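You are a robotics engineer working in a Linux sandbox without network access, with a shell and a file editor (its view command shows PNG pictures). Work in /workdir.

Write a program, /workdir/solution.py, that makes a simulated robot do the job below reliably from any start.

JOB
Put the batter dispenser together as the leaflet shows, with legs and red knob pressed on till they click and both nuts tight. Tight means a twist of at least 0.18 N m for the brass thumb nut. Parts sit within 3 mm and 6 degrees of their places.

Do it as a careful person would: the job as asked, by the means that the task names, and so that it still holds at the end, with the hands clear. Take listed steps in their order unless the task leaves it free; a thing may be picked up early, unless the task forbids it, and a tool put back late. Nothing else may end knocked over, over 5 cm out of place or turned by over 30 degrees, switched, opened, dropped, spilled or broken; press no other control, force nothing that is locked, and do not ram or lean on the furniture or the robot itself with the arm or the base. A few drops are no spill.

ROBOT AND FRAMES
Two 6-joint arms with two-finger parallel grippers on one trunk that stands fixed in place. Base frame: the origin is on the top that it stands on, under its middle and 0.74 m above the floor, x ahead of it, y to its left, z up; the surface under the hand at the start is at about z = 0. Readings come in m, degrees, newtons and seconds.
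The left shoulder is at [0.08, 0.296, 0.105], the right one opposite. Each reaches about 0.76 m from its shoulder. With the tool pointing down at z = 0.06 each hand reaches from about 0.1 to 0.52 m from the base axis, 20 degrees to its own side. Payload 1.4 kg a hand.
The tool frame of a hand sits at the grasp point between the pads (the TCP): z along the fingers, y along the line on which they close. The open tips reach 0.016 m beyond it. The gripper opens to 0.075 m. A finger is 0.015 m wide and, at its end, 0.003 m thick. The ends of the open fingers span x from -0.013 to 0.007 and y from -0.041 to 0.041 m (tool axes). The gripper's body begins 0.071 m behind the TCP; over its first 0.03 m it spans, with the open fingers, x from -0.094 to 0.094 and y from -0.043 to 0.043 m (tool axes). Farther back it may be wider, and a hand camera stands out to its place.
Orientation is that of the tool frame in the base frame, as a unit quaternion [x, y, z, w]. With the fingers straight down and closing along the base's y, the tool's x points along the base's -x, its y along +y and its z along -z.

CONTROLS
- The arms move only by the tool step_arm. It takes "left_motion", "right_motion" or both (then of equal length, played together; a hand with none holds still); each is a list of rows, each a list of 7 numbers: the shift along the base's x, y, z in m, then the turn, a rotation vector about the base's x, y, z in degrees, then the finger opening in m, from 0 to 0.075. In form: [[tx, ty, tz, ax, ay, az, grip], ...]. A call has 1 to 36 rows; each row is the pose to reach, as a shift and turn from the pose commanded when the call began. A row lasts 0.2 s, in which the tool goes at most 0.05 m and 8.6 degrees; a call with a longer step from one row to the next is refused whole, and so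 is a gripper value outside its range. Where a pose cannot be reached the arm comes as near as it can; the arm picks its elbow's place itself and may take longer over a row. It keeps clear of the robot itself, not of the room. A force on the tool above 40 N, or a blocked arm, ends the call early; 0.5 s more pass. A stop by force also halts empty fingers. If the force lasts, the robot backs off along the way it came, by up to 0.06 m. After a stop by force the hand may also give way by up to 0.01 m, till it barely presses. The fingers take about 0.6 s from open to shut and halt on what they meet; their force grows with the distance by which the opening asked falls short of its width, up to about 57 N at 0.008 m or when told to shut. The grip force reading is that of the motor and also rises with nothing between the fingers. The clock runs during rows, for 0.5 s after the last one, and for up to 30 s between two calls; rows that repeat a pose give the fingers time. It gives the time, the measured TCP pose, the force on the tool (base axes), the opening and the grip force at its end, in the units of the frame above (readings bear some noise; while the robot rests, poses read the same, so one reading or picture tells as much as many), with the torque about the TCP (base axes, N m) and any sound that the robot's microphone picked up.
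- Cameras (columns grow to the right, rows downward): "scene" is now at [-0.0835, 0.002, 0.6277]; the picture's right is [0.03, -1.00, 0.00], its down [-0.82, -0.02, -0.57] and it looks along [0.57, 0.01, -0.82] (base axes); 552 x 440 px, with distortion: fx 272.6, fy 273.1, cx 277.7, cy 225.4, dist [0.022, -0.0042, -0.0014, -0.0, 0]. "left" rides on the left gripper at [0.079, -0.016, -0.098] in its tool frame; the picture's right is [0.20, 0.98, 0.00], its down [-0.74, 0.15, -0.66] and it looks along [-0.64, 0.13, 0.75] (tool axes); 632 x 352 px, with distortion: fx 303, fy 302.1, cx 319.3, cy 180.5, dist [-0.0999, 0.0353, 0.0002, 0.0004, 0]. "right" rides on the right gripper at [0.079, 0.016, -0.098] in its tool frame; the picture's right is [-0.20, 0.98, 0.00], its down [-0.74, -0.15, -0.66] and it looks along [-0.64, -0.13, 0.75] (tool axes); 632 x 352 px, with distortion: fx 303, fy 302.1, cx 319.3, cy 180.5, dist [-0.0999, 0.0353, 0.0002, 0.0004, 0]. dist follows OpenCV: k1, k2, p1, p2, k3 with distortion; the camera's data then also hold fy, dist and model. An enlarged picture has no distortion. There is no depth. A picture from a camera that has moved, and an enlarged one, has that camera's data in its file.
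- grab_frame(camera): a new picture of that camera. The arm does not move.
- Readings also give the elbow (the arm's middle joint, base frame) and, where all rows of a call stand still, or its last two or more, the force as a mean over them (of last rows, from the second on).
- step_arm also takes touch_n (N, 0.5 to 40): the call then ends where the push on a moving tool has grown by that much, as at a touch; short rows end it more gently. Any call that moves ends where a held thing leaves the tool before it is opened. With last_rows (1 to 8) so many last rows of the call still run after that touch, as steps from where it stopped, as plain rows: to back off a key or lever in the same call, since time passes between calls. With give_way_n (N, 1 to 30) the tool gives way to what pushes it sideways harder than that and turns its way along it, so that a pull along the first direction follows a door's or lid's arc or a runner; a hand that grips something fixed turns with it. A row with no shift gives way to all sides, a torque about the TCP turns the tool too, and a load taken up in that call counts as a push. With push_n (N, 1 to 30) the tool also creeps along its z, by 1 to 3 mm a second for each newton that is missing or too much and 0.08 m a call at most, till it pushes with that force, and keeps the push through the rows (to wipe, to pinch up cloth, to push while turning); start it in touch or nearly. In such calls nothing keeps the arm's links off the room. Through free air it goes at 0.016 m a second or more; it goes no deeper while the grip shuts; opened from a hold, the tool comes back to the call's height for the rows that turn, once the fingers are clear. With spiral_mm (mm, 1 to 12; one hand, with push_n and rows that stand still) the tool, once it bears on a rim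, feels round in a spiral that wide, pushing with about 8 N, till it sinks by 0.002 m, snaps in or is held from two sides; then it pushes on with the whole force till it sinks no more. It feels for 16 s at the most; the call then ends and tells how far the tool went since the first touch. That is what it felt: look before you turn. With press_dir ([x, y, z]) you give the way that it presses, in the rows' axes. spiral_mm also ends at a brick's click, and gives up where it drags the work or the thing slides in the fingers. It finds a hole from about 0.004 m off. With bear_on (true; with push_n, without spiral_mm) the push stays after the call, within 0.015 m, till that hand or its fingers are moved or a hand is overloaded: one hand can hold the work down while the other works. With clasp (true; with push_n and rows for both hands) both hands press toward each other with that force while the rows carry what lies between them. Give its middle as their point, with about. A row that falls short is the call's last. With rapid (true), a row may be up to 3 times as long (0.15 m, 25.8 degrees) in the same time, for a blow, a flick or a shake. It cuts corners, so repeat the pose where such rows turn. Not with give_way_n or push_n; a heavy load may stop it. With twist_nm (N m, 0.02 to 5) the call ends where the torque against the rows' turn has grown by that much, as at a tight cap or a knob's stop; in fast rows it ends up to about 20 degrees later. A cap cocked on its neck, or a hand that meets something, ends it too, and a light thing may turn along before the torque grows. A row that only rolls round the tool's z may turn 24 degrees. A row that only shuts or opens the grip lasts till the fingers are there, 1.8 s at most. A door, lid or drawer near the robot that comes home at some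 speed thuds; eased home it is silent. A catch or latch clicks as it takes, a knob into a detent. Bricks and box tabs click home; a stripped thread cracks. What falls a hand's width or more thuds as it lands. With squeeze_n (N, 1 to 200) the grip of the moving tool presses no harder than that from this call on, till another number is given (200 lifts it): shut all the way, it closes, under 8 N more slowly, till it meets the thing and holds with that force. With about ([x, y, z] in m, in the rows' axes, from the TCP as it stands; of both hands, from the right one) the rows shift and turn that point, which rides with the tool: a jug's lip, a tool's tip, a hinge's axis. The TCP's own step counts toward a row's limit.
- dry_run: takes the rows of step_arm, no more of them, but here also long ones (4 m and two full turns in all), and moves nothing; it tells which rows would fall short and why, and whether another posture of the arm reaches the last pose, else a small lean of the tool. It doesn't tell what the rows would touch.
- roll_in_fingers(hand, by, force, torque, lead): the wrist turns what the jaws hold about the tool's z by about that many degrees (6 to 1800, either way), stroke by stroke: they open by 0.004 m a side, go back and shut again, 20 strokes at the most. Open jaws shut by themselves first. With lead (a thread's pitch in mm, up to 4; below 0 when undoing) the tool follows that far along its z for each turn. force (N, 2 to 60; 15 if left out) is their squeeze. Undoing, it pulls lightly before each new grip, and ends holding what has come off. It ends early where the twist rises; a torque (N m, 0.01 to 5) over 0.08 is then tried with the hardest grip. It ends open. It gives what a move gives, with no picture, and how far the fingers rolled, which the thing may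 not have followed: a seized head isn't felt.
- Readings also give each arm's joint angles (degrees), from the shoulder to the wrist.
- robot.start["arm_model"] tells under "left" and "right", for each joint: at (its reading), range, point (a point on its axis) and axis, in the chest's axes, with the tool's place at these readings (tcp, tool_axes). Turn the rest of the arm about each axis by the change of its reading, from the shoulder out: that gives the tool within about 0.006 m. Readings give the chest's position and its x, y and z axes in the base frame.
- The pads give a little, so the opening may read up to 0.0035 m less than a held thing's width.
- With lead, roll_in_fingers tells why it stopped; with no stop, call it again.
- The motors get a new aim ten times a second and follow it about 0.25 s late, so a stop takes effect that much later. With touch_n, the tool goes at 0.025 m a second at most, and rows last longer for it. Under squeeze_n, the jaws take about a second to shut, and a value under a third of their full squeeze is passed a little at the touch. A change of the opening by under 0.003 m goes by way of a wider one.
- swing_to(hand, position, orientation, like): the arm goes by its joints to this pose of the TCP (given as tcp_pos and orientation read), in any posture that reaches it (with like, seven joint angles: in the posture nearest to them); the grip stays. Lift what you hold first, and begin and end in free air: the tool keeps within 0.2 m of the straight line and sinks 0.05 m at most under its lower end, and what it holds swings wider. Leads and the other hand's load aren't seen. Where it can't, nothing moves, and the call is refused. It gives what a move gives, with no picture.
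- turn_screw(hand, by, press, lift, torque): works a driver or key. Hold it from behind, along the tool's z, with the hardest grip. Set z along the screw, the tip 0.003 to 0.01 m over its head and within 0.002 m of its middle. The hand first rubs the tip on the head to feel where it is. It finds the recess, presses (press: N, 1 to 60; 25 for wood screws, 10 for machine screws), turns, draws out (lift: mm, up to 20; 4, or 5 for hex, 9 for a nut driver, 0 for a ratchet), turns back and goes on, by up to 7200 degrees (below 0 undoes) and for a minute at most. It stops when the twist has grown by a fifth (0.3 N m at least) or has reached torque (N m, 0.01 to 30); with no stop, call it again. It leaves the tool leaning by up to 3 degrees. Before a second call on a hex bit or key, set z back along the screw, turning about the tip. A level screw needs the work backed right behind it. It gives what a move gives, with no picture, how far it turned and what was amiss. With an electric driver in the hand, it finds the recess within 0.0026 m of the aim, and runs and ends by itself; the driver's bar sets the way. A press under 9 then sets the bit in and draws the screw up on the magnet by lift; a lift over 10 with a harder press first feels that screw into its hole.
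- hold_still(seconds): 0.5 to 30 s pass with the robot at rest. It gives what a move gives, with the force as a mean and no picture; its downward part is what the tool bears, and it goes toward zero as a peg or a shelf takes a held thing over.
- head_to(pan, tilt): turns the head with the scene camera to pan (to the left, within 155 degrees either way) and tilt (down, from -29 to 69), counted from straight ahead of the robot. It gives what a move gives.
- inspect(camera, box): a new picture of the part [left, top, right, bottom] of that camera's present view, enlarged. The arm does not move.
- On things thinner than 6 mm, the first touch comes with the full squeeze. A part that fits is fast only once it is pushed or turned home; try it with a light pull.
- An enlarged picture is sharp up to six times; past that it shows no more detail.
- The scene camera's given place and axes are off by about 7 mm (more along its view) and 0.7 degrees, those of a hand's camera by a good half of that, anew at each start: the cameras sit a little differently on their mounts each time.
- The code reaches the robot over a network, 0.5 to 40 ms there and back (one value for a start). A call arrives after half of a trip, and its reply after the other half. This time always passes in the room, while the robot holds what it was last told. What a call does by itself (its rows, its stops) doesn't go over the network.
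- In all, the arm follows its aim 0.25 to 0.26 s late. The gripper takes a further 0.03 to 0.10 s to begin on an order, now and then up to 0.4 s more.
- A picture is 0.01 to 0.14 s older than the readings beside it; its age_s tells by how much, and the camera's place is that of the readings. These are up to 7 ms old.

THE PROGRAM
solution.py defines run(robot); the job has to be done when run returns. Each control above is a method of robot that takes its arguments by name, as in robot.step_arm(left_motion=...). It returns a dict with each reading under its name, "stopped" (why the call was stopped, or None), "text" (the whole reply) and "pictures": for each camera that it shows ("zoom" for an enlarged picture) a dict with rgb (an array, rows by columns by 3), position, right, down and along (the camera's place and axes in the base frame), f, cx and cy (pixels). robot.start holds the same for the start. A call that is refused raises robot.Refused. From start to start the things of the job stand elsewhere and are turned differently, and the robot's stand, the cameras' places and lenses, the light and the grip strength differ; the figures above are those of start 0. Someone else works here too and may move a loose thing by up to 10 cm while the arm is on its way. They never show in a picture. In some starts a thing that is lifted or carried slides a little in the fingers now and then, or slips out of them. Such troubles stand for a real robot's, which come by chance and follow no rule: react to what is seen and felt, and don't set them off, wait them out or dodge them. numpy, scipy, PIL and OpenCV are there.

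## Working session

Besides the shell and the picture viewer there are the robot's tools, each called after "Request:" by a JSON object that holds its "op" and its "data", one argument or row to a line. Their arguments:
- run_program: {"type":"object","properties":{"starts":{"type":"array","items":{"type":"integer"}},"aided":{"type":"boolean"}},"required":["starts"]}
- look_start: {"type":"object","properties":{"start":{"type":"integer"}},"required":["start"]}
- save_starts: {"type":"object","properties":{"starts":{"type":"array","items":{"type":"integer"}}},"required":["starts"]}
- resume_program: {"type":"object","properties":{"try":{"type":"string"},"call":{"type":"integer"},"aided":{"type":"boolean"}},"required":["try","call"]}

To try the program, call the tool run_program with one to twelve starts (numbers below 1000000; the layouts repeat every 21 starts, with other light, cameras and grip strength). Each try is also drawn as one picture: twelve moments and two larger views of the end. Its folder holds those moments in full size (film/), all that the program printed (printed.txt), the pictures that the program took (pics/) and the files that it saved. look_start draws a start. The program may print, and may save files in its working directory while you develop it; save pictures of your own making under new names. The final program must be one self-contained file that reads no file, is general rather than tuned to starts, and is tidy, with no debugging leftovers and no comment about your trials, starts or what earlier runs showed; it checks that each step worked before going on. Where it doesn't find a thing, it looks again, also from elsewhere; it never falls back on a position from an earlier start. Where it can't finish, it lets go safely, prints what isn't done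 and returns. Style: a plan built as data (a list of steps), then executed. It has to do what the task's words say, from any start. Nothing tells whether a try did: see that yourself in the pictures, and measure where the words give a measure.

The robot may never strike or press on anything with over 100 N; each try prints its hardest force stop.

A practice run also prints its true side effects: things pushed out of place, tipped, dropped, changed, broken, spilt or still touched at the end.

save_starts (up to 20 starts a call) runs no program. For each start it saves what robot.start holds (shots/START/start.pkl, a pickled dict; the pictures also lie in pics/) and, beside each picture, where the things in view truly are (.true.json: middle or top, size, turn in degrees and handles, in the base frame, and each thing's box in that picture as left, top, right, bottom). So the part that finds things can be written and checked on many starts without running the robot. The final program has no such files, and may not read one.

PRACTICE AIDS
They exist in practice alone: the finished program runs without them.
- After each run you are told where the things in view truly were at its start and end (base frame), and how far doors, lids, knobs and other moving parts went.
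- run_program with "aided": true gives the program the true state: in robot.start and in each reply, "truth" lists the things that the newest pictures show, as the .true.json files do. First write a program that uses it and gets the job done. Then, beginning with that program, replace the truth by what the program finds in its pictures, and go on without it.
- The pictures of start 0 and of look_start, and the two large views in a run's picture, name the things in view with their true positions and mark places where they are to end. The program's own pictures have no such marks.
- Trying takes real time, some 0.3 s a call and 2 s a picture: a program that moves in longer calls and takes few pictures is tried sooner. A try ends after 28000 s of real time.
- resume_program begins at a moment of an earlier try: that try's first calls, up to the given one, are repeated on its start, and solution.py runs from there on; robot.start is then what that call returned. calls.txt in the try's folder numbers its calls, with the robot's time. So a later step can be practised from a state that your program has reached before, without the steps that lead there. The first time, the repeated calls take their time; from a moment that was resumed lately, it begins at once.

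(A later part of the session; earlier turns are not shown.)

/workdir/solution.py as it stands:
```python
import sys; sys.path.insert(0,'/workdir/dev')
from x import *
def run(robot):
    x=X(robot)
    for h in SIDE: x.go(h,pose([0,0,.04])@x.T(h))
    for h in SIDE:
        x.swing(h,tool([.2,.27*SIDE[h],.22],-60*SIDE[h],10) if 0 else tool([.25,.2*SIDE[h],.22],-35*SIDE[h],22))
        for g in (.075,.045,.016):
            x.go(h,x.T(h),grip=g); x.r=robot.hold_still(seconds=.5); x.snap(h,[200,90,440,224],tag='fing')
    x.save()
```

Request:
{"op": "run_program", "data": {
  "starts": [0,4,5,9]
}}

```text
start 0: the program ran to its end; ended at 17 s after 22 calls; force stops 0; side effects: none; picture: runs/008_start0/film.png
truly, at the start (base frame, m): dispenser base middle [0.255, -0.029, 0.012], turned -108.0 degrees; drip cup middle [0.282, 0.394, 0.018], turned 159.0 degrees; carrier ring middle [0.257, 0.241, 0.014], turned -72.0 degrees; batter funnel middle [0.52, -0.265, 0.07], turned -127.0 degrees; valve plunger middle [0.435, 0.16, 0.078], turned -81.0 degrees; guide bar middle [0.354, -0.339, 0.005], turned -79.0 degrees; dispenser leg middle [0.412, 0.302, 0.075], turned -81.0 degrees; dispenser leg middle [0.419, 0.255, 0.075], turned -81.0 degrees; dispenser leg middle [0.427, 0.207, 0.075], turned -81.0 degrees; brass thumb nut middle [0.086, -0.142, 0.007], turned 37.0 degrees; brass thumb nut middle [0.274, -0.259, 0.007], turned 61.0 degrees; red plunger knob middle [0.426, -0.09, 0.013], turned 143.0 degrees; drying block middle [0.423, 0.231, 0.011], turned -81.0 degrees; funnel rest middle [0.547, -0.229, 0.038], turned -117.0 degrees; dispenser leaflet middle [0.614, 0.341, 0.133], turned -93.0 degrees
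truly, at the end (base frame, m): dispenser base middle [0.255, -0.029, 0.012], turned -108.0 degrees; drip cup middle [0.282, 0.394, 0.018], turned 159.0 degrees; carrier ring middle [0.257, 0.241, 0.014], turned -72.0 degrees; batter funnel middle [0.52, -0.265, 0.07], turned -127.0 degrees; valve plunger middle [0.435, 0.16, 0.078], turned -81.0 degrees; guide bar middle [0.354, -0.339, 0.005], turned -79.0 degrees; dispenser leg middle [0.412, 0.302, 0.075], turned -81.0 degrees; dispenser leg middle [0.419, 0.255, 0.075], turned -81.0 degrees; dispenser leg middle [0.427, 0.207, 0.075], turned -81.0 degrees; brass thumb nut middle [0.086, -0.142, 0.007], turned 37.0 degrees; brass thumb nut middle [0.274, -0.259, 0.007], turned 61.0 degrees; red plunger knob middle [0.426, -0.09, 0.013], turned 143.0 degrees; drying block middle [0.423, 0.231, 0.011], turned -81.0 degrees; funnel rest middle [0.547, -0.229, 0.038], turned -117.0 degrees; dispenser leaflet middle [0.614, 0.341, 0.133], turned -93.0 degrees
   note None {'left hand out of reach, approached as far as the arm can': 'row 2 (row 2: joint 4 at its end (1 is at the shoulder); short by 0.02 m and 0.0 degrees)'}
   note None {'right hand out of reach, approached as far as the arm can': 'row 2 (row 2: joint 4 at its end (1 is at the shoulder); short by 0.015 m and 0.0 degrees)'}

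start 4: the program ran to its end; ended at 17 s after 22 calls; force stops 0; side effects: none; picture: runs/008_start4/film.png
truly, at the start (base frame, m): dispenser base middle [0.261, 0.156, 0.012], turned 83.0 degrees; drip cup middle [0.395, 0.565, 0.018], turned -6.0 degrees; carrier ring middle [0.259, 0.409, 0.014], turned 125.0 degrees; batter funnel middle [0.511, -0.198, 0.07], turned -95.0 degrees; valve plunger middle [0.449, 0.19, 0.078], turned -93.0 degrees; guide bar middle [0.486, 0.084, 0.005], turned -1.0 degrees; dispenser leg middle [0.457, 0.334, 0.075], turned -93.0 degrees; dispenser leg middle [0.454, 0.286, 0.075], turned -93.0 degrees; dispenser leg middle [0.452, 0.238, 0.075], turned -93.0 degrees; brass thumb nut middle [0.342, -0.361, 0.007], turned 160.0 degrees; brass thumb nut middle [0.363, -0.208, 0.007], turned -167.0 degrees; red plunger knob middle [0.287, -0.206, 0.013], turned -169.0 degrees; funnel rest middle [0.515, -0.154, 0.038], turned -85.0 degrees; drying block middle [0.453, 0.262, 0.011], turned -93.0 degrees; dispenser leaflet middle [0.626, 0.458, 0.133], turned -89.0 degrees
truly, at the end (base frame, m): dispenser base middle [0.261, 0.156, 0.012], turned 83.0 degrees; drip cup middle [0.395, 0.565, 0.018], turned -6.0 degrees; carrier ring middle [0.259, 0.409, 0.014], turned 125.0 degrees; batter funnel middle [0.511, -0.198, 0.07], turned -95.0 degrees; valve plunger middle [0.449, 0.19, 0.078], turned -93.0 degrees; guide bar middle [0.486, 0.084, 0.005], turned -1.0 degrees; dispenser leg middle [0.457, 0.334, 0.075], turned -93.0 degrees; dispenser leg middle [0.454, 0.286, 0.075], turned -93.0 degrees; dispenser leg middle [0.452, 0.238, 0.075], turned -93.0 degrees; brass thumb nut middle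 [0.342, -0.361, 0.007], turned 160.0 degrees; brass thumb nut middle [0.363, -0.208, 0.007], turned -167.0 degrees; red plunger knob middle [0.287, -0.206, 0.013], turned -169.0 degrees; drying block middle [0.453, 0.262, 0.011], turned -93.0 degrees; funnel rest middle [0.515, -0.154, 0.038], turned -85.0 degrees
   note None {'right hand out of reach, approached as far as the arm can': 'row 2 (row 2: joint 4 at its end (1 is at the shoulder); short by 0.013 m and 0.0 degrees)'}

start 5: the program ran to its end; ended at 17 s after 22 calls; force stops 0; side effects: none; picture: runs/008_start5/film.png
truly, at the start (base frame, m): dispenser base middle [0.176, 0.089, 0.012], turned 176.0 degrees; drip cup middle [0.301, 0.467, 0.018], turned -141.0 degrees; carrier ring middle [0.228, 0.306, 0.014], turned -48.0 degrees; batter funnel middle [0.545, -0.136, 0.07], turned -98.0 degrees; valve plunger middle [0.442, 0.287, 0.078], turned -96.0 degrees; guide bar middle [0.407, 0.125, 0.005], turned 68.0 degrees; dispenser leg middle [0.457, 0.43, 0.075], turned -96.0 degrees; dispenser leg middle [0.452, 0.382, 0.075], turned -96.0 degrees; dispenser leg middle [0.447, 0.335, 0.075], turned -96.0 degrees; brass thumb nut middle [0.43, -0.233, 0.007], turned -79.0 degrees; brass thumb nut middle [0.266, -0.085, 0.007], turned -109.0 degrees; red plunger knob middle [0.127, -0.147, 0.013], turned -137.0 degrees; funnel rest middle [0.552, -0.092, 0.038], turned -88.0 degrees; drying block middle [0.45, 0.359, 0.011], turned -96.0 degrees; dispenser leaflet middle [0.625, 0.415, 0.133], turned -90.0 degrees
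truly, at the end (base frame, m): dispenser base middle [0.176, 0.089, 0.012], turned 176.0 degrees; drip cup middle [0.301, 0.467, 0.018], turned -141.0 degrees; carrier ring middle [0.228, 0.306, 0.014], turned -48.0 degrees; batter funnel middle [0.545, -0.136, 0.07], turned -98.0 degrees; valve plunger middle [0.442, 0.287, 0.078], turned -96.0 degrees; guide bar middle [0.407, 0.125, 0.005], turned 68.0 degrees; dispenser leg middle [0.457, 0.43, 0.075], turned -96.0 degrees; dispenser leg middle [0.452, 0.382, 0.075], turned -96.0 degrees; dispenser leg middle [0.447, 0.335, 0.075], turned -96.0 degrees; brass thumb nut middle [0.43, -0.233, 0.007], turned -79.0 degrees; brass thumb nut middle [0.266, -0.085, 0.007], turned -109.0 degrees; red plunger knob middle [0.127, -0.147, 0.013], turned -137.0 degrees; drying block middle [0.45, 0.359, 0.011], turned -96.0 degrees; funnel rest middle [0.552, -0.092, 0.038], turned -88.0 degrees
   note None {'right hand out of reach, approached as far as the arm can': 'row 2 (row 2: joint 4 at its end (1 is at the shoulder); short by 0.015 m and 0.0 degrees)'}

start 9: the program ran to its end; ended at 17 s after 22 calls; force stops 0; side effects: none; picture: runs/008_start9/film.png
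truly, at the start (base frame, m): dispenser base middle [0.196, -0.023, 0.012], turned 95.0 degrees; drip cup middle [0.233, 0.399, 0.018], turned 50.0 degrees; carrier ring middle [0.223, 0.232, 0.014], turned 68.0 degrees; batter funnel middle [0.549, -0.277, 0.07], turned -127.0 degrees; valve plunger middle [0.473, 0.153, 0.078], turned -82.0 degrees; guide bar middle [0.33, -0.254, 0.005], turned -74.0 degrees; dispenser leg middle [0.453, 0.296, 0.075], turned -82.0 degrees; dispenser leg middle [0.459, 0.248, 0.075], turned -82.0 degrees; dispenser leg middle [0.466, 0.2, 0.075], turned -82.0 degrees; brass thumb nut middle [0.346, -0.079, 0.007], turned -3.0 degrees; red plunger knob middle [0.326, 0.028, 0.013], turned 38.0 degrees; drying block middle [0.463, 0.224, 0.011], turned -82.0 degrees; funnel rest middle [0.576, -0.242, 0.038], turned -117.0 degrees; dispenser leaflet middle [0.623, 0.29, 0.133], turned -88.0 degrees
truly, at the end (base frame, m): dispenser base middle [0.196, -0.023, 0.012], turned 95.0 degrees; drip cup middle [0.233, 0.399, 0.018], turned 50.0 degrees; carrier ring middle [0.223, 0.232, 0.014], turned 68.0 degrees; batter funnel middle [0.549, -0.277, 0.07], turned -127.0 degrees; valve plunger middle [0.473, 0.153, 0.078], turned -82.0 degrees; guide bar middle [0.33, -0.254, 0.005], turned -74.0 degrees; dispenser leg middle [0.453, 0.296, 0.075], turned -82.0 degrees; dispenser leg middle [0.459, 0.248, 0.075], turned -82.0 degrees; dispenser leg middle [0.466, 0.2, 0.075], turned -82.0 degrees; brass thumb nut middle [0.346, -0.079, 0.007], turned -3.0 degrees; brass thumb nut middle [0.23, -0.404, 0.007], turned 14.0 degrees; red plunger knob middle [0.326, 0.028, 0.013], turned 38.0 degrees; drying block middle [0.463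, 0.224, 0.011], turned -82.0 degrees; funnel rest middle [0.576, -0.242, 0.038], turned -117.0 degrees; dispenser leaflet middle [0.623, 0.29, 0.133], turned -88.0 degrees
   note None {'right hand out of reach, approached as far as the arm can': 'row 2 (row 2: joint 4 at its end (1 is at the shoulder); short by 0.014 m and 0.0 degrees)'}
```

```bash
cd /workdir && ls -la . src dev tools runs && cat build.py && wc -l src/*.py dev/*.py
```

```text
.:
total 52
drwxr-xr-x 10 agent agent 4096 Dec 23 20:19 .
drwxr-xr-x 22 root  root  4096 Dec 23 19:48 ..
-rw-r--r--  1 agent agent  326 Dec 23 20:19 build.py
drwxr-xr-x  3 agent agent 4096 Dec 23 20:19 dev
drwxr-xr-x  2 agent agent 4096 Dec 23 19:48 pics
drwxr-xr-x 13 agent agent 4096 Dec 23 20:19 runs
drwxr-xr-x 21 agent agent 4096 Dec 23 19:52 shots
-rw-r--r--  1 agent agent  430 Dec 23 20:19 solution.py
drwxr-xr-x  2 agent agent 4096 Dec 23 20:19 src
drwxr-xr-x  3 agent agent 4096 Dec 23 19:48 start0
drwxr-xr-x  2 agent agent 4096 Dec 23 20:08 tools
drwxr-xr-x  2 agent agent 4096 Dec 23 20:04 v

dev:
total 80
drwxr-xr-x  3 agent agent  4096 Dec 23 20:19 .
drwxr-xr-x 10 agent agent  4096 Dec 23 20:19 ..
drwxr-xr-x  2 agent agent  4096 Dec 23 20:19 __pycache__
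-rw-r--r--  1 agent agent  1523 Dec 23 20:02 ba.py
-rw-r--r--  1 agent agent 24356 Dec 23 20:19 core.py
-rw-r--r--  1 agent agent   704 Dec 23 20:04 err1.py
-rw-r--r--  1 agent agent  1029 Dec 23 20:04 err2.py
-rw-r--r--  1 agent agent  1412 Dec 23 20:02 fitbase.py
-rw-r--r--  1 agent agent  2063 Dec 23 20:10 fitparts.py
-rw-r--r--  1 agent agent  2118 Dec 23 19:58 k.py
-rw-r--r--  1 agent agent  1189 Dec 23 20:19 u.py
-rw-r--r--  1 agent agent 10076 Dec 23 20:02 vis.py
-rw-r--r--  1 agent agent  2675 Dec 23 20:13 x.py

runs:
total 52
drwxr-xr-x 13 agent agent 4096 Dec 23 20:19 .
drwxr-xr-x 10 agent agent 4096 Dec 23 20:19 ..
drwxr-xr-x  3 agent agent 4096 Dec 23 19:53 002_start1
drwxr-xr-x  4 agent agent 4096 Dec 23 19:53 003_start1
drwxr-xr-x  4 agent agent 4096 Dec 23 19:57 004_start1
drwxr-xr-x  4 agent agent 4096 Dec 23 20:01 005_start16
drwxr-xr-x  4 agent agent 4096 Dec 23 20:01 005_start37
drwxr-xr-x  4 agent agent 4096 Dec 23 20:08 006_start16
drwxr-xr-x  4 agent agent 4096 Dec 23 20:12 007_start16
drwxr-xr-x  4 agent agent 4096 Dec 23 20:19 008_start0
drwxr-xr-x  4 agent agent 4096 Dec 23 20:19 008_start4
drwxr-xr-x  4 agent agent 4096 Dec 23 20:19 008_start5
drwxr-xr-x  4 agent agent 4096 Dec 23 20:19 008_start9

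src:
total 36
drwxr-xr-x  2 agent agent  4096 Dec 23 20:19 .
drwxr-xr-x 10 agent agent  4096 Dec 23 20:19 ..
-rw-r--r--  1 agent agent  5294 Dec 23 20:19 10_geometry.py
-rw-r--r--  1 agent agent 11663 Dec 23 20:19 20_shapes.py
-rw-r--r--  1 agent agent  7401 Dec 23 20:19 30_vision.py

tools:
total 16
drwxr-xr-x  2 agent agent 4096 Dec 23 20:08 .
drwxr-xr-x 10 agent agent 4096 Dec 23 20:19 ..
-rw-r--r--  1 agent agent  589 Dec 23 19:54 mont.py
-rw-r--r--  1 agent agent  499 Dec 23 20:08 sh.py
import glob,sys
core=''.join(open(f).read() for f in sorted(glob.glob('/workdir/src/*.py'))).rstrip()+'\n'
open('/workdir/dev/core.py','w').write(core)
if len(sys.argv)>1:
    extra=''.join('\n\n'+open('/workdir/dev/'+a+'.py').read() for a in sys.argv[1:] if a!='final')
    open('/workdir/solution.py','w').write(core+extra)
  173 src/10_geometry.py
  229 src/20_shapes.py
  140 src/30_vision.py
   25 dev/ba.py
  540 dev/core.py
   12 dev/err1.py
   21 dev/err2.py
   19 dev/fitbase.py
   26 dev/fitparts.py
   37 dev/k.py
   20 dev/u.py
  155 dev/vis.py
   41 dev/x.py
 1438 total
```

```bash
cd /workdir && cat src/10_geometry.py src/20_shapes.py
```

```text
"""Puts the batter dispenser together as its leaflet shows.

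Parts are found with the scene camera and measured by fitting the edges of their shapes to the
pictures. Each arm learns its own pose error from views of the dispenser's base. Every move is
checked against a model of the table, and every step is checked by sight before the next begins.
Lengths are in metres and angles in degrees; only the shapes are written in millimetres.
"""
import copy
from collections import namedtuple

import cv2
import numpy as np
from scipy.spatial import ConvexHull
from scipy.spatial.transform import Rotation

MM = 1e-3
UP = np.array([0.0, 0.0, 1.0])
norm = np.linalg.norm


class Setback(Exception):
    """A step did not work out; it may be tried again."""


# ---------------------------------------------------------------- geometry

def rx(a):
    c, s = np.cos(np.radians(a)), np.sin(np.radians(a))
    return np.array([[1, 0, 0], [0, c, -s], [0, s, c]])


def ry(a):
    c, s = np.cos(np.radians(a)), np.sin(np.radians(a))
    return np.array([[c, 0, s], [0, 1, 0], [-s, 0, c]])


def rz(a):
    c, s = np.cos(np.radians(a)), np.sin(np.radians(a))
    return np.array([[c, -s, 0], [s, c, 0], [0, 0, 1]])


def pose(p=(0, 0, 0), R=np.eye(3)):
    T = np.eye(4)
    T[:3, :3], T[:3, 3] = R, p
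    return T


def inv(T):
    return pose(-T[:3, :3].T @ T[:3, 3], T[:3, :3].T)


def apply(T, points):
    return np.asarray(points) @ T[:3, :3].T + T[:3, 3]


def unit(v):
    v = np.asarray(v, float)
    return v / (norm(v, axis=-1, keepdims=True) + 1e-12)


def wrap(a):
    return (a + 180) % 360 - 180


def heading(v):
    return np.degrees(np.arctan2(v[1], v[0]))


def lean(T):
    return np.degrees(np.arccos(np.clip(T[2, 2], -1, 1)))


def raised(T, height):
    return pose(UP * height) @ T


def twist(x):
    """Pose from a shift and a rotation vector in radians."""
    return pose(x[:3], Rotation.from_rotvec(x[3:]).as_matrix())


def untwist(T):
    return np.r_[T[:3, 3], Rotation.from_matrix(T[:3, :3]).as_rotvec()]


def between(A, B):
    """Shift and turn, along the base's axes, that lead from pose A to pose B."""
    turn = Rotation.from_matrix(B[:3, :3] @ A[:3, :3].T).as_rotvec(degrees=True)
    return np.r_[B[:3, 3] - A[:3, 3], turn]


def shifted(A, d):
    return pose(A[:3, 3] + d[:3], Rotation.from_rotvec(d[3:], degrees=True).as_matrix() @ A[:3, :3])


def line(A, B, step=0.02, turn=6.0):
    d = between(A, B)
    n = int(max(norm(d[:3]) / step, norm(d[3:]) / turn)) + 1
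    return [shifted(A, d * k / n) for k in range(1, n + 1)]


def about(point, R):
    """Rotation R about a point."""
    return pose(point - R @ point, R)


def align(a, b):
    """Smallest rotation that takes direction a to direction b."""
    axis = np.cross(unit(a), unit(b))
    return Rotation.from_rotvec(unit(axis) * np.arctan2(norm(axis), unit(a) @ unit(b))).as_matrix()


def adjoint(T):
    """Carries a small twist from frame T into the frame that T is given in."""
    R = T[:3, :3]
    return np.block([[R, np.cross(T[:3, 3], R.T).T], [np.zeros((3, 3)), R]])


def doubt(mm, degrees, pivot=(0, 0, 0)):
    """Covariance of a pose that may be off by a shift and by a turn about a pivot."""
    A = adjoint(pose(pivot))
    return A @ np.diag(np.r_[np.ones(3) * mm * MM, np.radians(np.ones(3) * degrees)] ** 2) @ A.T


# ---------------------------------------------------------------- kinematics
# Joints: swivel, shoulder, elbow, wrist pitch, wrist yaw, roll; side is 1 for left, -1 for right.

JOINT_LOW = np.array([-135, -70, 25, -88, -88, -118])
JOINT_HIGH = np.array([135, 110, 172, 88, 88, 118])
WRIST_TO_TCP = np.array([0.044, 0, 0.1663])


def shoulder(side):
    return np.array([0.06, 0.3 * side, 0.105])


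def chain(side, q):
    """Frames of the upper arm, forearm, wrist and tool."""
    upper = pose(shoulder(side), rz(q[0])) @ pose([0.02, 0, 0], ry(q[1]))
    fore = upper @ pose([0, 0, 0.264], ry(q[2]))
    wrist = fore @ pose([-0.06, 0, 0.245], ry(q[3]))
    R = rx(q[4]) @ rz(q[5])
    return upper, fore, wrist, wrist @ pose(R @ WRIST_TO_TCP + [0, 0, 0.074], R)


def joints(side, T):
    """Joint angles for a tool pose; NaN where it is out of reach."""
    w = T[:3, 3] - T[:3, :3] @ WRIST_TO_TCP - shoulder(side)
    swivel = heading(w)
    M = rz(-swivel) @ T[:3, :3]
    pitch = np.arctan2(M[0, 2], M[2, 2]) % (2 * np.pi)
    r, z = np.hypot(w[0], w[1]) - 0.02 - 0.074 * np.sin(pitch), w[2] - 0.074 * np.cos(pitch)
    fore = np.hypot(0.06, 0.245)
    c = (r * r + z * z - 0.264 ** 2 - fore ** 2) / (2 * 0.264 * fore)
    if abs(c) > 1:
        return np.full(6, np.nan)
    bend = np.arccos(c)
    a = np.arctan2(r, z) - np.arctan2(fore * np.sin(bend), 0.264 + fore * c)
    b = bend + np.arctan2(0.06, 0.245)
    rest = [a, b, pitch - a - b, -np.arcsin(np.clip(M[1, 2], -1, 1)), np.arctan2(M[1, 0], M[1, 1])]
    return np.r_[swivel, np.degrees(rest)]


def slack(q):
    """Degrees left to the nearest joint limit."""
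    return -99.0 if np.isnan(q[0]) else min((q - JOINT_LOW).min(), (JOINT_HIGH - q).min())


def tool_pose(point, azimuth, tilt, pad=(0, 0, 0)):
    """Tool tilted from straight down toward an azimuth, jaws level, with its spot `pad` at `point`."""
    return pose(point, rz(azimuth) @ ry(180 - tilt)) @ pose(-np.asarray(pad, float))


# ---------------------------------------------------------------- solids

Edges = namedtuple("Edges", "point along outward weight dark")


def joined(pieces):
    return Edges(*map(np.concatenate, zip(*pieces)))


class Solid:
    """A body with edges to look for (unless its weight is 0), that hides things and takes up room."""

    def __init__(self, frame, centre, radius, dark=False, weight=1.0, crease=0.6):
        self.frame, self.centre, self.radius = frame, centre, radius
        self.dark, self.weight, self.crease = dark, weight, crease

    def moved(self, T):
        other = copy.copy(self)
        other.frame, other.centre = T @ self.frame, apply(T, self.centre)
        return other

    def edges(self, eye, step):
        e = joined(self.own_edges(apply(inv(self.frame), eye), step))
        R = self.frame[:3, :3].T
        return apply(self.frame, e.point), e.along @ R, e.outward @ R, e.weight * self.weight, e.dark * self.dark

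    def hides(self, points, eye):
        ray = unit(points - eye)
        near = norm(np.cross(self.centre - eye, ray), axis=1) < self.radius
        if near.any():
            back = inv(self.frame)
            near[near] = self.own_hides(apply(back, points[near]), apply(back, eye))
        return near

    def distance(self, points):
        return self.own_distance(apply(inv(self.frame), points))


class Turned(Solid):
    """Solid of revolution; its profile of (r, z) runs out along the bottom, up, and in along the top."""

    def __init__(self, profile, at=(0, 0), **looks):
        self.p = np.array(profile, float) * MM
        self.d = np.roll(self.p, -1, 0) - self.p
        self.n = unit(np.c_[self.d[:, 1], -self.d[:, 0]])
        middle = (self.p[:, 1].min() + self.p[:, 1].max()) / 2
        frame = pose([at[0] * MM, at[1] * MM, 0])
        super().__init__(frame, frame[:3, 3] + UP * middle, norm(self.p - [0, middle], axis=1).max(), **looks)

    def own_edges(self, eye, step):
        for i, (r, z) in enumerate(self.p):
            a, b = self.n[i - 1], self.n[i]
            if r > 0:
                t = np.linspace(0, 2 * np.pi, max(16, int(2 * np.pi * r / step)), endpoint=False)
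                u = np.c_[np.cos(t), np.sin(t), 0 * t]
                P, before, after = u * r + UP * z, u * a[0] + UP * a[1], u * b[0] + UP * b[1]
                faces = ((eye - P) * before).sum(1) > 0, ((eye - P) * after).sum(1) > 0
                convex, rim = a[0] * b[1] > a[1] * b[0], faces[0] != faces[1]
                crease = (a @ b < 0.8) * self.crease * (1 if convex else 0.5)
                yield P, np.cross(UP, u), unit(before + after), np.where(rim, convex, faces[0] * crease), rim
            if b[0] > 0.05 and r + self.d[i, 0] / 2 > 0:
                c = (b[0] * r - b[1] * (eye[2] - z)) / (b[0] * np.hypot(eye[0], eye[1]) + 1e-12)
                n = int(norm(self.d[i]) / step) + 1
                k, one = (np.arange(n)[:, None] + 0.5) / n, np.ones((n, 1))
                for t in np.arctan2(eye[1], eye[0]) + np.array([1, -1]) * np.arccos(c) if abs(c) < 1 else ():
                    u = np.array([np.cos(t), np.sin(t), 0])
                    d = u * self.d[i, 0] + UP * self.d[i, 1]
                    yield u * r + UP * z + k * d, one * unit(d), one * (u * b[0] + UP * b[1]), one[:, 0], one[:, 0]

    def own_hides(self, P, eye):
        d, hit = eye - P, np.zeros(len(P), bool)
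        with np.errstate(all="ignore"):
            for (r0, z0), (dr, dz) in zip(self.p, self.d):
                if dz == 0:
                    t = (z0 - P[:, 2]) / d[:, 2]
                    r = norm(P[:, :2] + t[:, None] * d[:, :2], axis=1)
                    hit |= (t > 0) & (t < 1) & (abs(r - r0 - dr / 2) < abs(dr) / 2)
                elif r0 + dr / 2 > 0:
                    m, n = r0 + dr / dz * (P[:, 2] - z0), dr / dz * d[:, 2]
                    a, b = (d[:, :2] ** 2).sum(1) - n * n, (P[:, :2] * d[:, :2]).sum(1) - m * n
                    root = np.sqrt(b * b - a * ((P[:, :2] ** 2).sum(1) - m * m))
                    for t in ((root - b) / a, (-root - b) / a):
                        hit |= (t > 0) & (t < 1) & (abs(P[:, 2] + t * d[:, 2] - z0 - dz / 2) < abs(dz) / 2)
        return hit

    def own_distance(self, P):
        w = np.c_[np.hypot(P[:, 0], P[:, 1]), P[:, 2]][:, None] - self.p
        t = np.clip((w * self.d).sum(2) / (self.d ** 2).sum(1), 0, 1)
        crossed = ((w[..., 1] < 0) != (w[..., 1] < self.d[:, 1])) & ((w * self.n).sum(2) * self.d[:, 1] < 0)
        return norm(w - t[..., None] * self.d, axis=2).min(1) * np.where(crossed.sum(1) % 2, -1, 1)


class Hull(Solid):
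    """Convex solid round the given corners."""

    def __init__(self, corners, **looks):
        V = np.array(corners, float) * MM
        hull = ConvexHull(V)
        N = hull.equations[:, :3]
        self.planes = np.unique(hull.equations.round(6), axis=0)
        self.lines = [(*V[np.delete(hull.simplices[i], k)], N[i], N[j]) for i in range(len(N))
                      for k, j in enumerate(hull.neighbors[i]) if j > i and N[i] @ N[j] < 0.9999]
        super().__init__(pose(), V.mean(0), norm(V - V.mean(0), axis=1).max(), **looks)

    def own_edges(self, eye, step):
        A, B, a, b = map(np.array, zip(*self.lines))
        faces = ((eye - A) * a).sum(1) > 0, ((eye - A) * b).sum(1) > 0
        rim = faces[0] != faces[1]
        weight = np.where(rim, 1, faces[0] * ((a * b).sum(1) < 0.8) * self.crease)
        n = (norm(B - A, axis=1) / step).astype(int) + 1
        i = np.repeat(np.arange(len(n)), n)
        k = (np.arange(len(i)) - (np.cumsum(n) - n)[i] + 0.5) / n[i]
        yield A[i] + k[:, None] * (B - A)[i], unit(B - A)[i], unit(a + b)[i], weight[i], rim[i]

    def own_hides(self, P, eye):
        d = (eye - P) @ self.planes[:, :3].T
        d[abs(d) < 1e-12] = 1e-12
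        t = -(P @ self.planes[:, :3].T + self.planes[:, 3]) / d
        return np.where(d < 0, t, 0).max(1).clip(0) < np.where(d > 0, t, 1).min(1).clip(None, 1)

    def own_distance(self, P):
        return (P @ self.planes[:, :3].T + self.planes[:, 3]).max(1)


class Balls(Solid):
    """A rough body made of balls, given as rows of x, y, z and radius in metres."""

    def __init__(self, rows):
        self.at, self.r = rows[:, :3], rows[:, 3]
        centre = self.at.mean(0)
        super().__init__(pose(), centre, (norm(self.at - centre, axis=1) + self.r).max(), weight=0)

    def own_hides(self, P, eye):
        c = self.at - eye
        t = np.clip(unit(P - eye) @ c.T, 0, norm(P - eye, axis=1)[:, None])
        return ((c * c).sum(1) - 2 * t * (unit(P - eye) @ c.T) + t * t < self.r ** 2).any(1)

    def own_distance(self, P):
        squares = (P * P).sum(1)[:, None] - 2 * P @ self.at.T + (self.at ** 2).sum(1)
        return (np.sqrt(squares.clip(0)) - self.r).min(1)


def box(xs, ys, zs, **looks):
    return Hull([(x, y, z) for x in xs for y in ys for z in zs], **looks)


def tube(inner, outer, low, high, **more):
    return Turned([(inner, low), (outer, low), (outer, high), (inner, high)], **more)


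def bore(radius, z, **more):
    """The mouth of a hole in a level face."""
    return tube(radius, radius + 0.01, z - 0.01, z + 0.01, **more)


def moved(solids, T):
    return [s.moved(T) for s in solids]


# ---------------------------------------------------------------- the parts (millimetres, z up)

SOCKETS = [70 * rz(a)[:2, 0] for a in (90, 205, 335)]
STUDS = [(0, 61), (0, -61)]
BLOCK_HOLES = (-72, -24, 24, 72)
PLATE = [(70.5 * np.sign(rz(q + 45)[0, 0]) + 15.1 * rz(q + a)[0, 0],
          66.5 * np.sign(rz(q + 45)[1, 0]) + 15.1 * rz(q + a)[1, 0] + 10)
         for q in (0, 90, 180, 270) for a in range(0, 91, 15)]

SHAPES = {
    "base": [Hull([(x, y, z) for x, y in PLATE for z in (0.9, 9.7)]),
             tube(28.5, 31.3, 9.7, 14, dark=True, crease=0)]
    + [Turned([(4.1, 9.7), (10.1, 9.7), (10.1, 24), (5.1, 24), (4.1, 22)], at=s) for s in SOCKETS],
    "cup": [Turned([(0, 0.6), (27, 0.6), (27, 35.4), (23.8, 35.4), (23.8, 3), (0, 3)])],
    "leg": [Turned([(0, 0), (2.3, 0), (3.9, 3.7), (3.9, 12), (5.9, 12), (5.9, 117.6), (3.9, 117.6),
                    (3.9, 126.3), (2.3, 130), (0, 130)], crease=0.3)],
    "ring": [tube(53.2, 61.8, 0.6, 11.3, dark=True), box((62, 75.8), (-15.8, 15.8), (0.6, 11.5), dark=True)]
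    + [tube(4.6, 10.2, 0.4, 11.7, at=s, dark=True) for s in SOCKETS]
    + [Hull([(x, s * y, z) for x in (62, 75.8)
             for y, z in ((10.2, 11.5), (15.8, 11.5), (15.8, 28), (13, 28), (10.2, 24.5))], dark=True)
       for s in (1, -1)],
    "funnel": [Turned([(7, 3), (10.5, 3), (10.5, 18), (51.2, 60), (51.2, 74), (59, 74), (59, 75.4), (51.2, 75.4),
                       (51.2, 115), (50, 115), (50, 60.5), (7, 18.5)], crease=0.4),
               box((51, 80), (-8, 8), (82, 98), weight=0.5),
               Hull([(x, s * y, z) for x in (80, 147) for s in (1, -1)
                     for y, z in ((6.5, 78.6), (9.2, 81.6), (9.2, 99.4), (6.5, 102.4))], dark=True, crease=0)]
    + [box((-9.9, 9.9), (np.sign(y) * 51, np.sign(y) * 71), (110.8, 115)) for _, y in STUDS]
    + [Turned([(0, 115), (2.9, 115), (2.9, 135), (1.4, 137.5), (0, 137.5)], at=s, weight=1.5) for s in STUDS],
    "plunger": [Turned([(0, 0), (3, 0), (4.9, 4), (4.9, 18), (9.9, 18), (9.9, 28), (4.95, 33.3), (4.95, 137.6),
                        (3, 137.6), (3, 145.8), (1.3, 148), (0, 148)], crease=0.3)],
    "bar": [box((-71, 71), (-9.9, 9.9), (0.1, 9.9), dark=True), bore(5.4, 9.9)]
    + [bore(3.4, 9.9, at=(y, 0)) for _, y in STUDS],
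    "nut": [tube(3.4, 12.8, 0.3, 13)],
    "knob": [Turned([(0, 0), (8.6, 0), (12.7, 3), (14.8, 8), (15, 13), (14.8, 18), (12.9, 22), (8.2, 25), (0, 25)],
                    crease=0)],
    "block": [box((-100, 100), (-28, 28), (0, 22))],
    "rest": [Turned([(54, 0), (64, 0), (64, 3), (58, 3), (58, 74), (54, 74)])],
}


def finger(side, opening, **looks):
    """One finger in the tool frame: its slim tip and its thick root."""
    def section(z, front, back, thick):
        return [(x, side * (opening / MM / 2 + y), z) for x in (front, back) for y in (0, thick)]
    tip, waist, root = section(13.5, 6, -6, 2.6), section(-20, 8, -32, 5.5), section(-58, 8, -62, 22)
    return [Hull(tip + waist, dark=True, crease=0, **looks), Hull(waist + root, weight=0)]


def ball_row(first, last, count):
    return np.linspace(first, last, count) * MM


# Balls that fill the robot's links, each in the frame of its link; the finger's y counts from its pad.
FINGER_BALLS = np.vstack([ball_row((4.5, 1.5, 13.5, 2.5), (4, 2.5, -20, 4), 6),
                          ball_row((-4, 1.5, 13.5, 2.5), (-29, 2.5, -20, 4), 6),
                          ball_row((-4, 2, 0, 3), (-12, 3, -20, 4), 3),
                          ball_row((1, 5, -31, 7), (-3, 11, -56, 12), 3),
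                          ball_row((-17, 5, -31, 7), (-26, 11, -56, 12), 3),
                          ball_row((-36, 5, -31, 7), (-52, 11, -56, 12), 3),
                          ball_row((-74, 11, -64, 13), (-84, 11, -68, 12), 2)])
HAND_BALLS = np.vstack([ball_row((-76, y, -84, 20), (-12, y, -84, 20), 4) for y in (-26, 0, 26)]
                       + [ball_row((-44, 0, -112, 31), (-44, 0, -170, 31), 3)])
CAMERA_BALLS = np.vstack([ball_row((88, -18, -108, 20), (88, -18, -108, 20), 1),
                          ball_row((66, -14, -116, 10), (0, -5, -138, 10), 5)])
LINK_BALLS = (ball_row((0, 0, 60, 45), (0, 0, 264, 55), 5),
              ball_row((-55, 0, 40, 50), (-60, 0, 245, 42), 6),
              np.vstack([ball_row((0, 0, 30, 40), (-45, 0, 60, 36), 2), ball_row((-78, 0, 74, 44), (-78, 0, 74, 44), 1)]))
PILLARS = [tube(0, 55, 0, 110, at=(0, 0), weight=0), tube(0, 45, 0, 700, at=(-40, 0), weight=0)]
```

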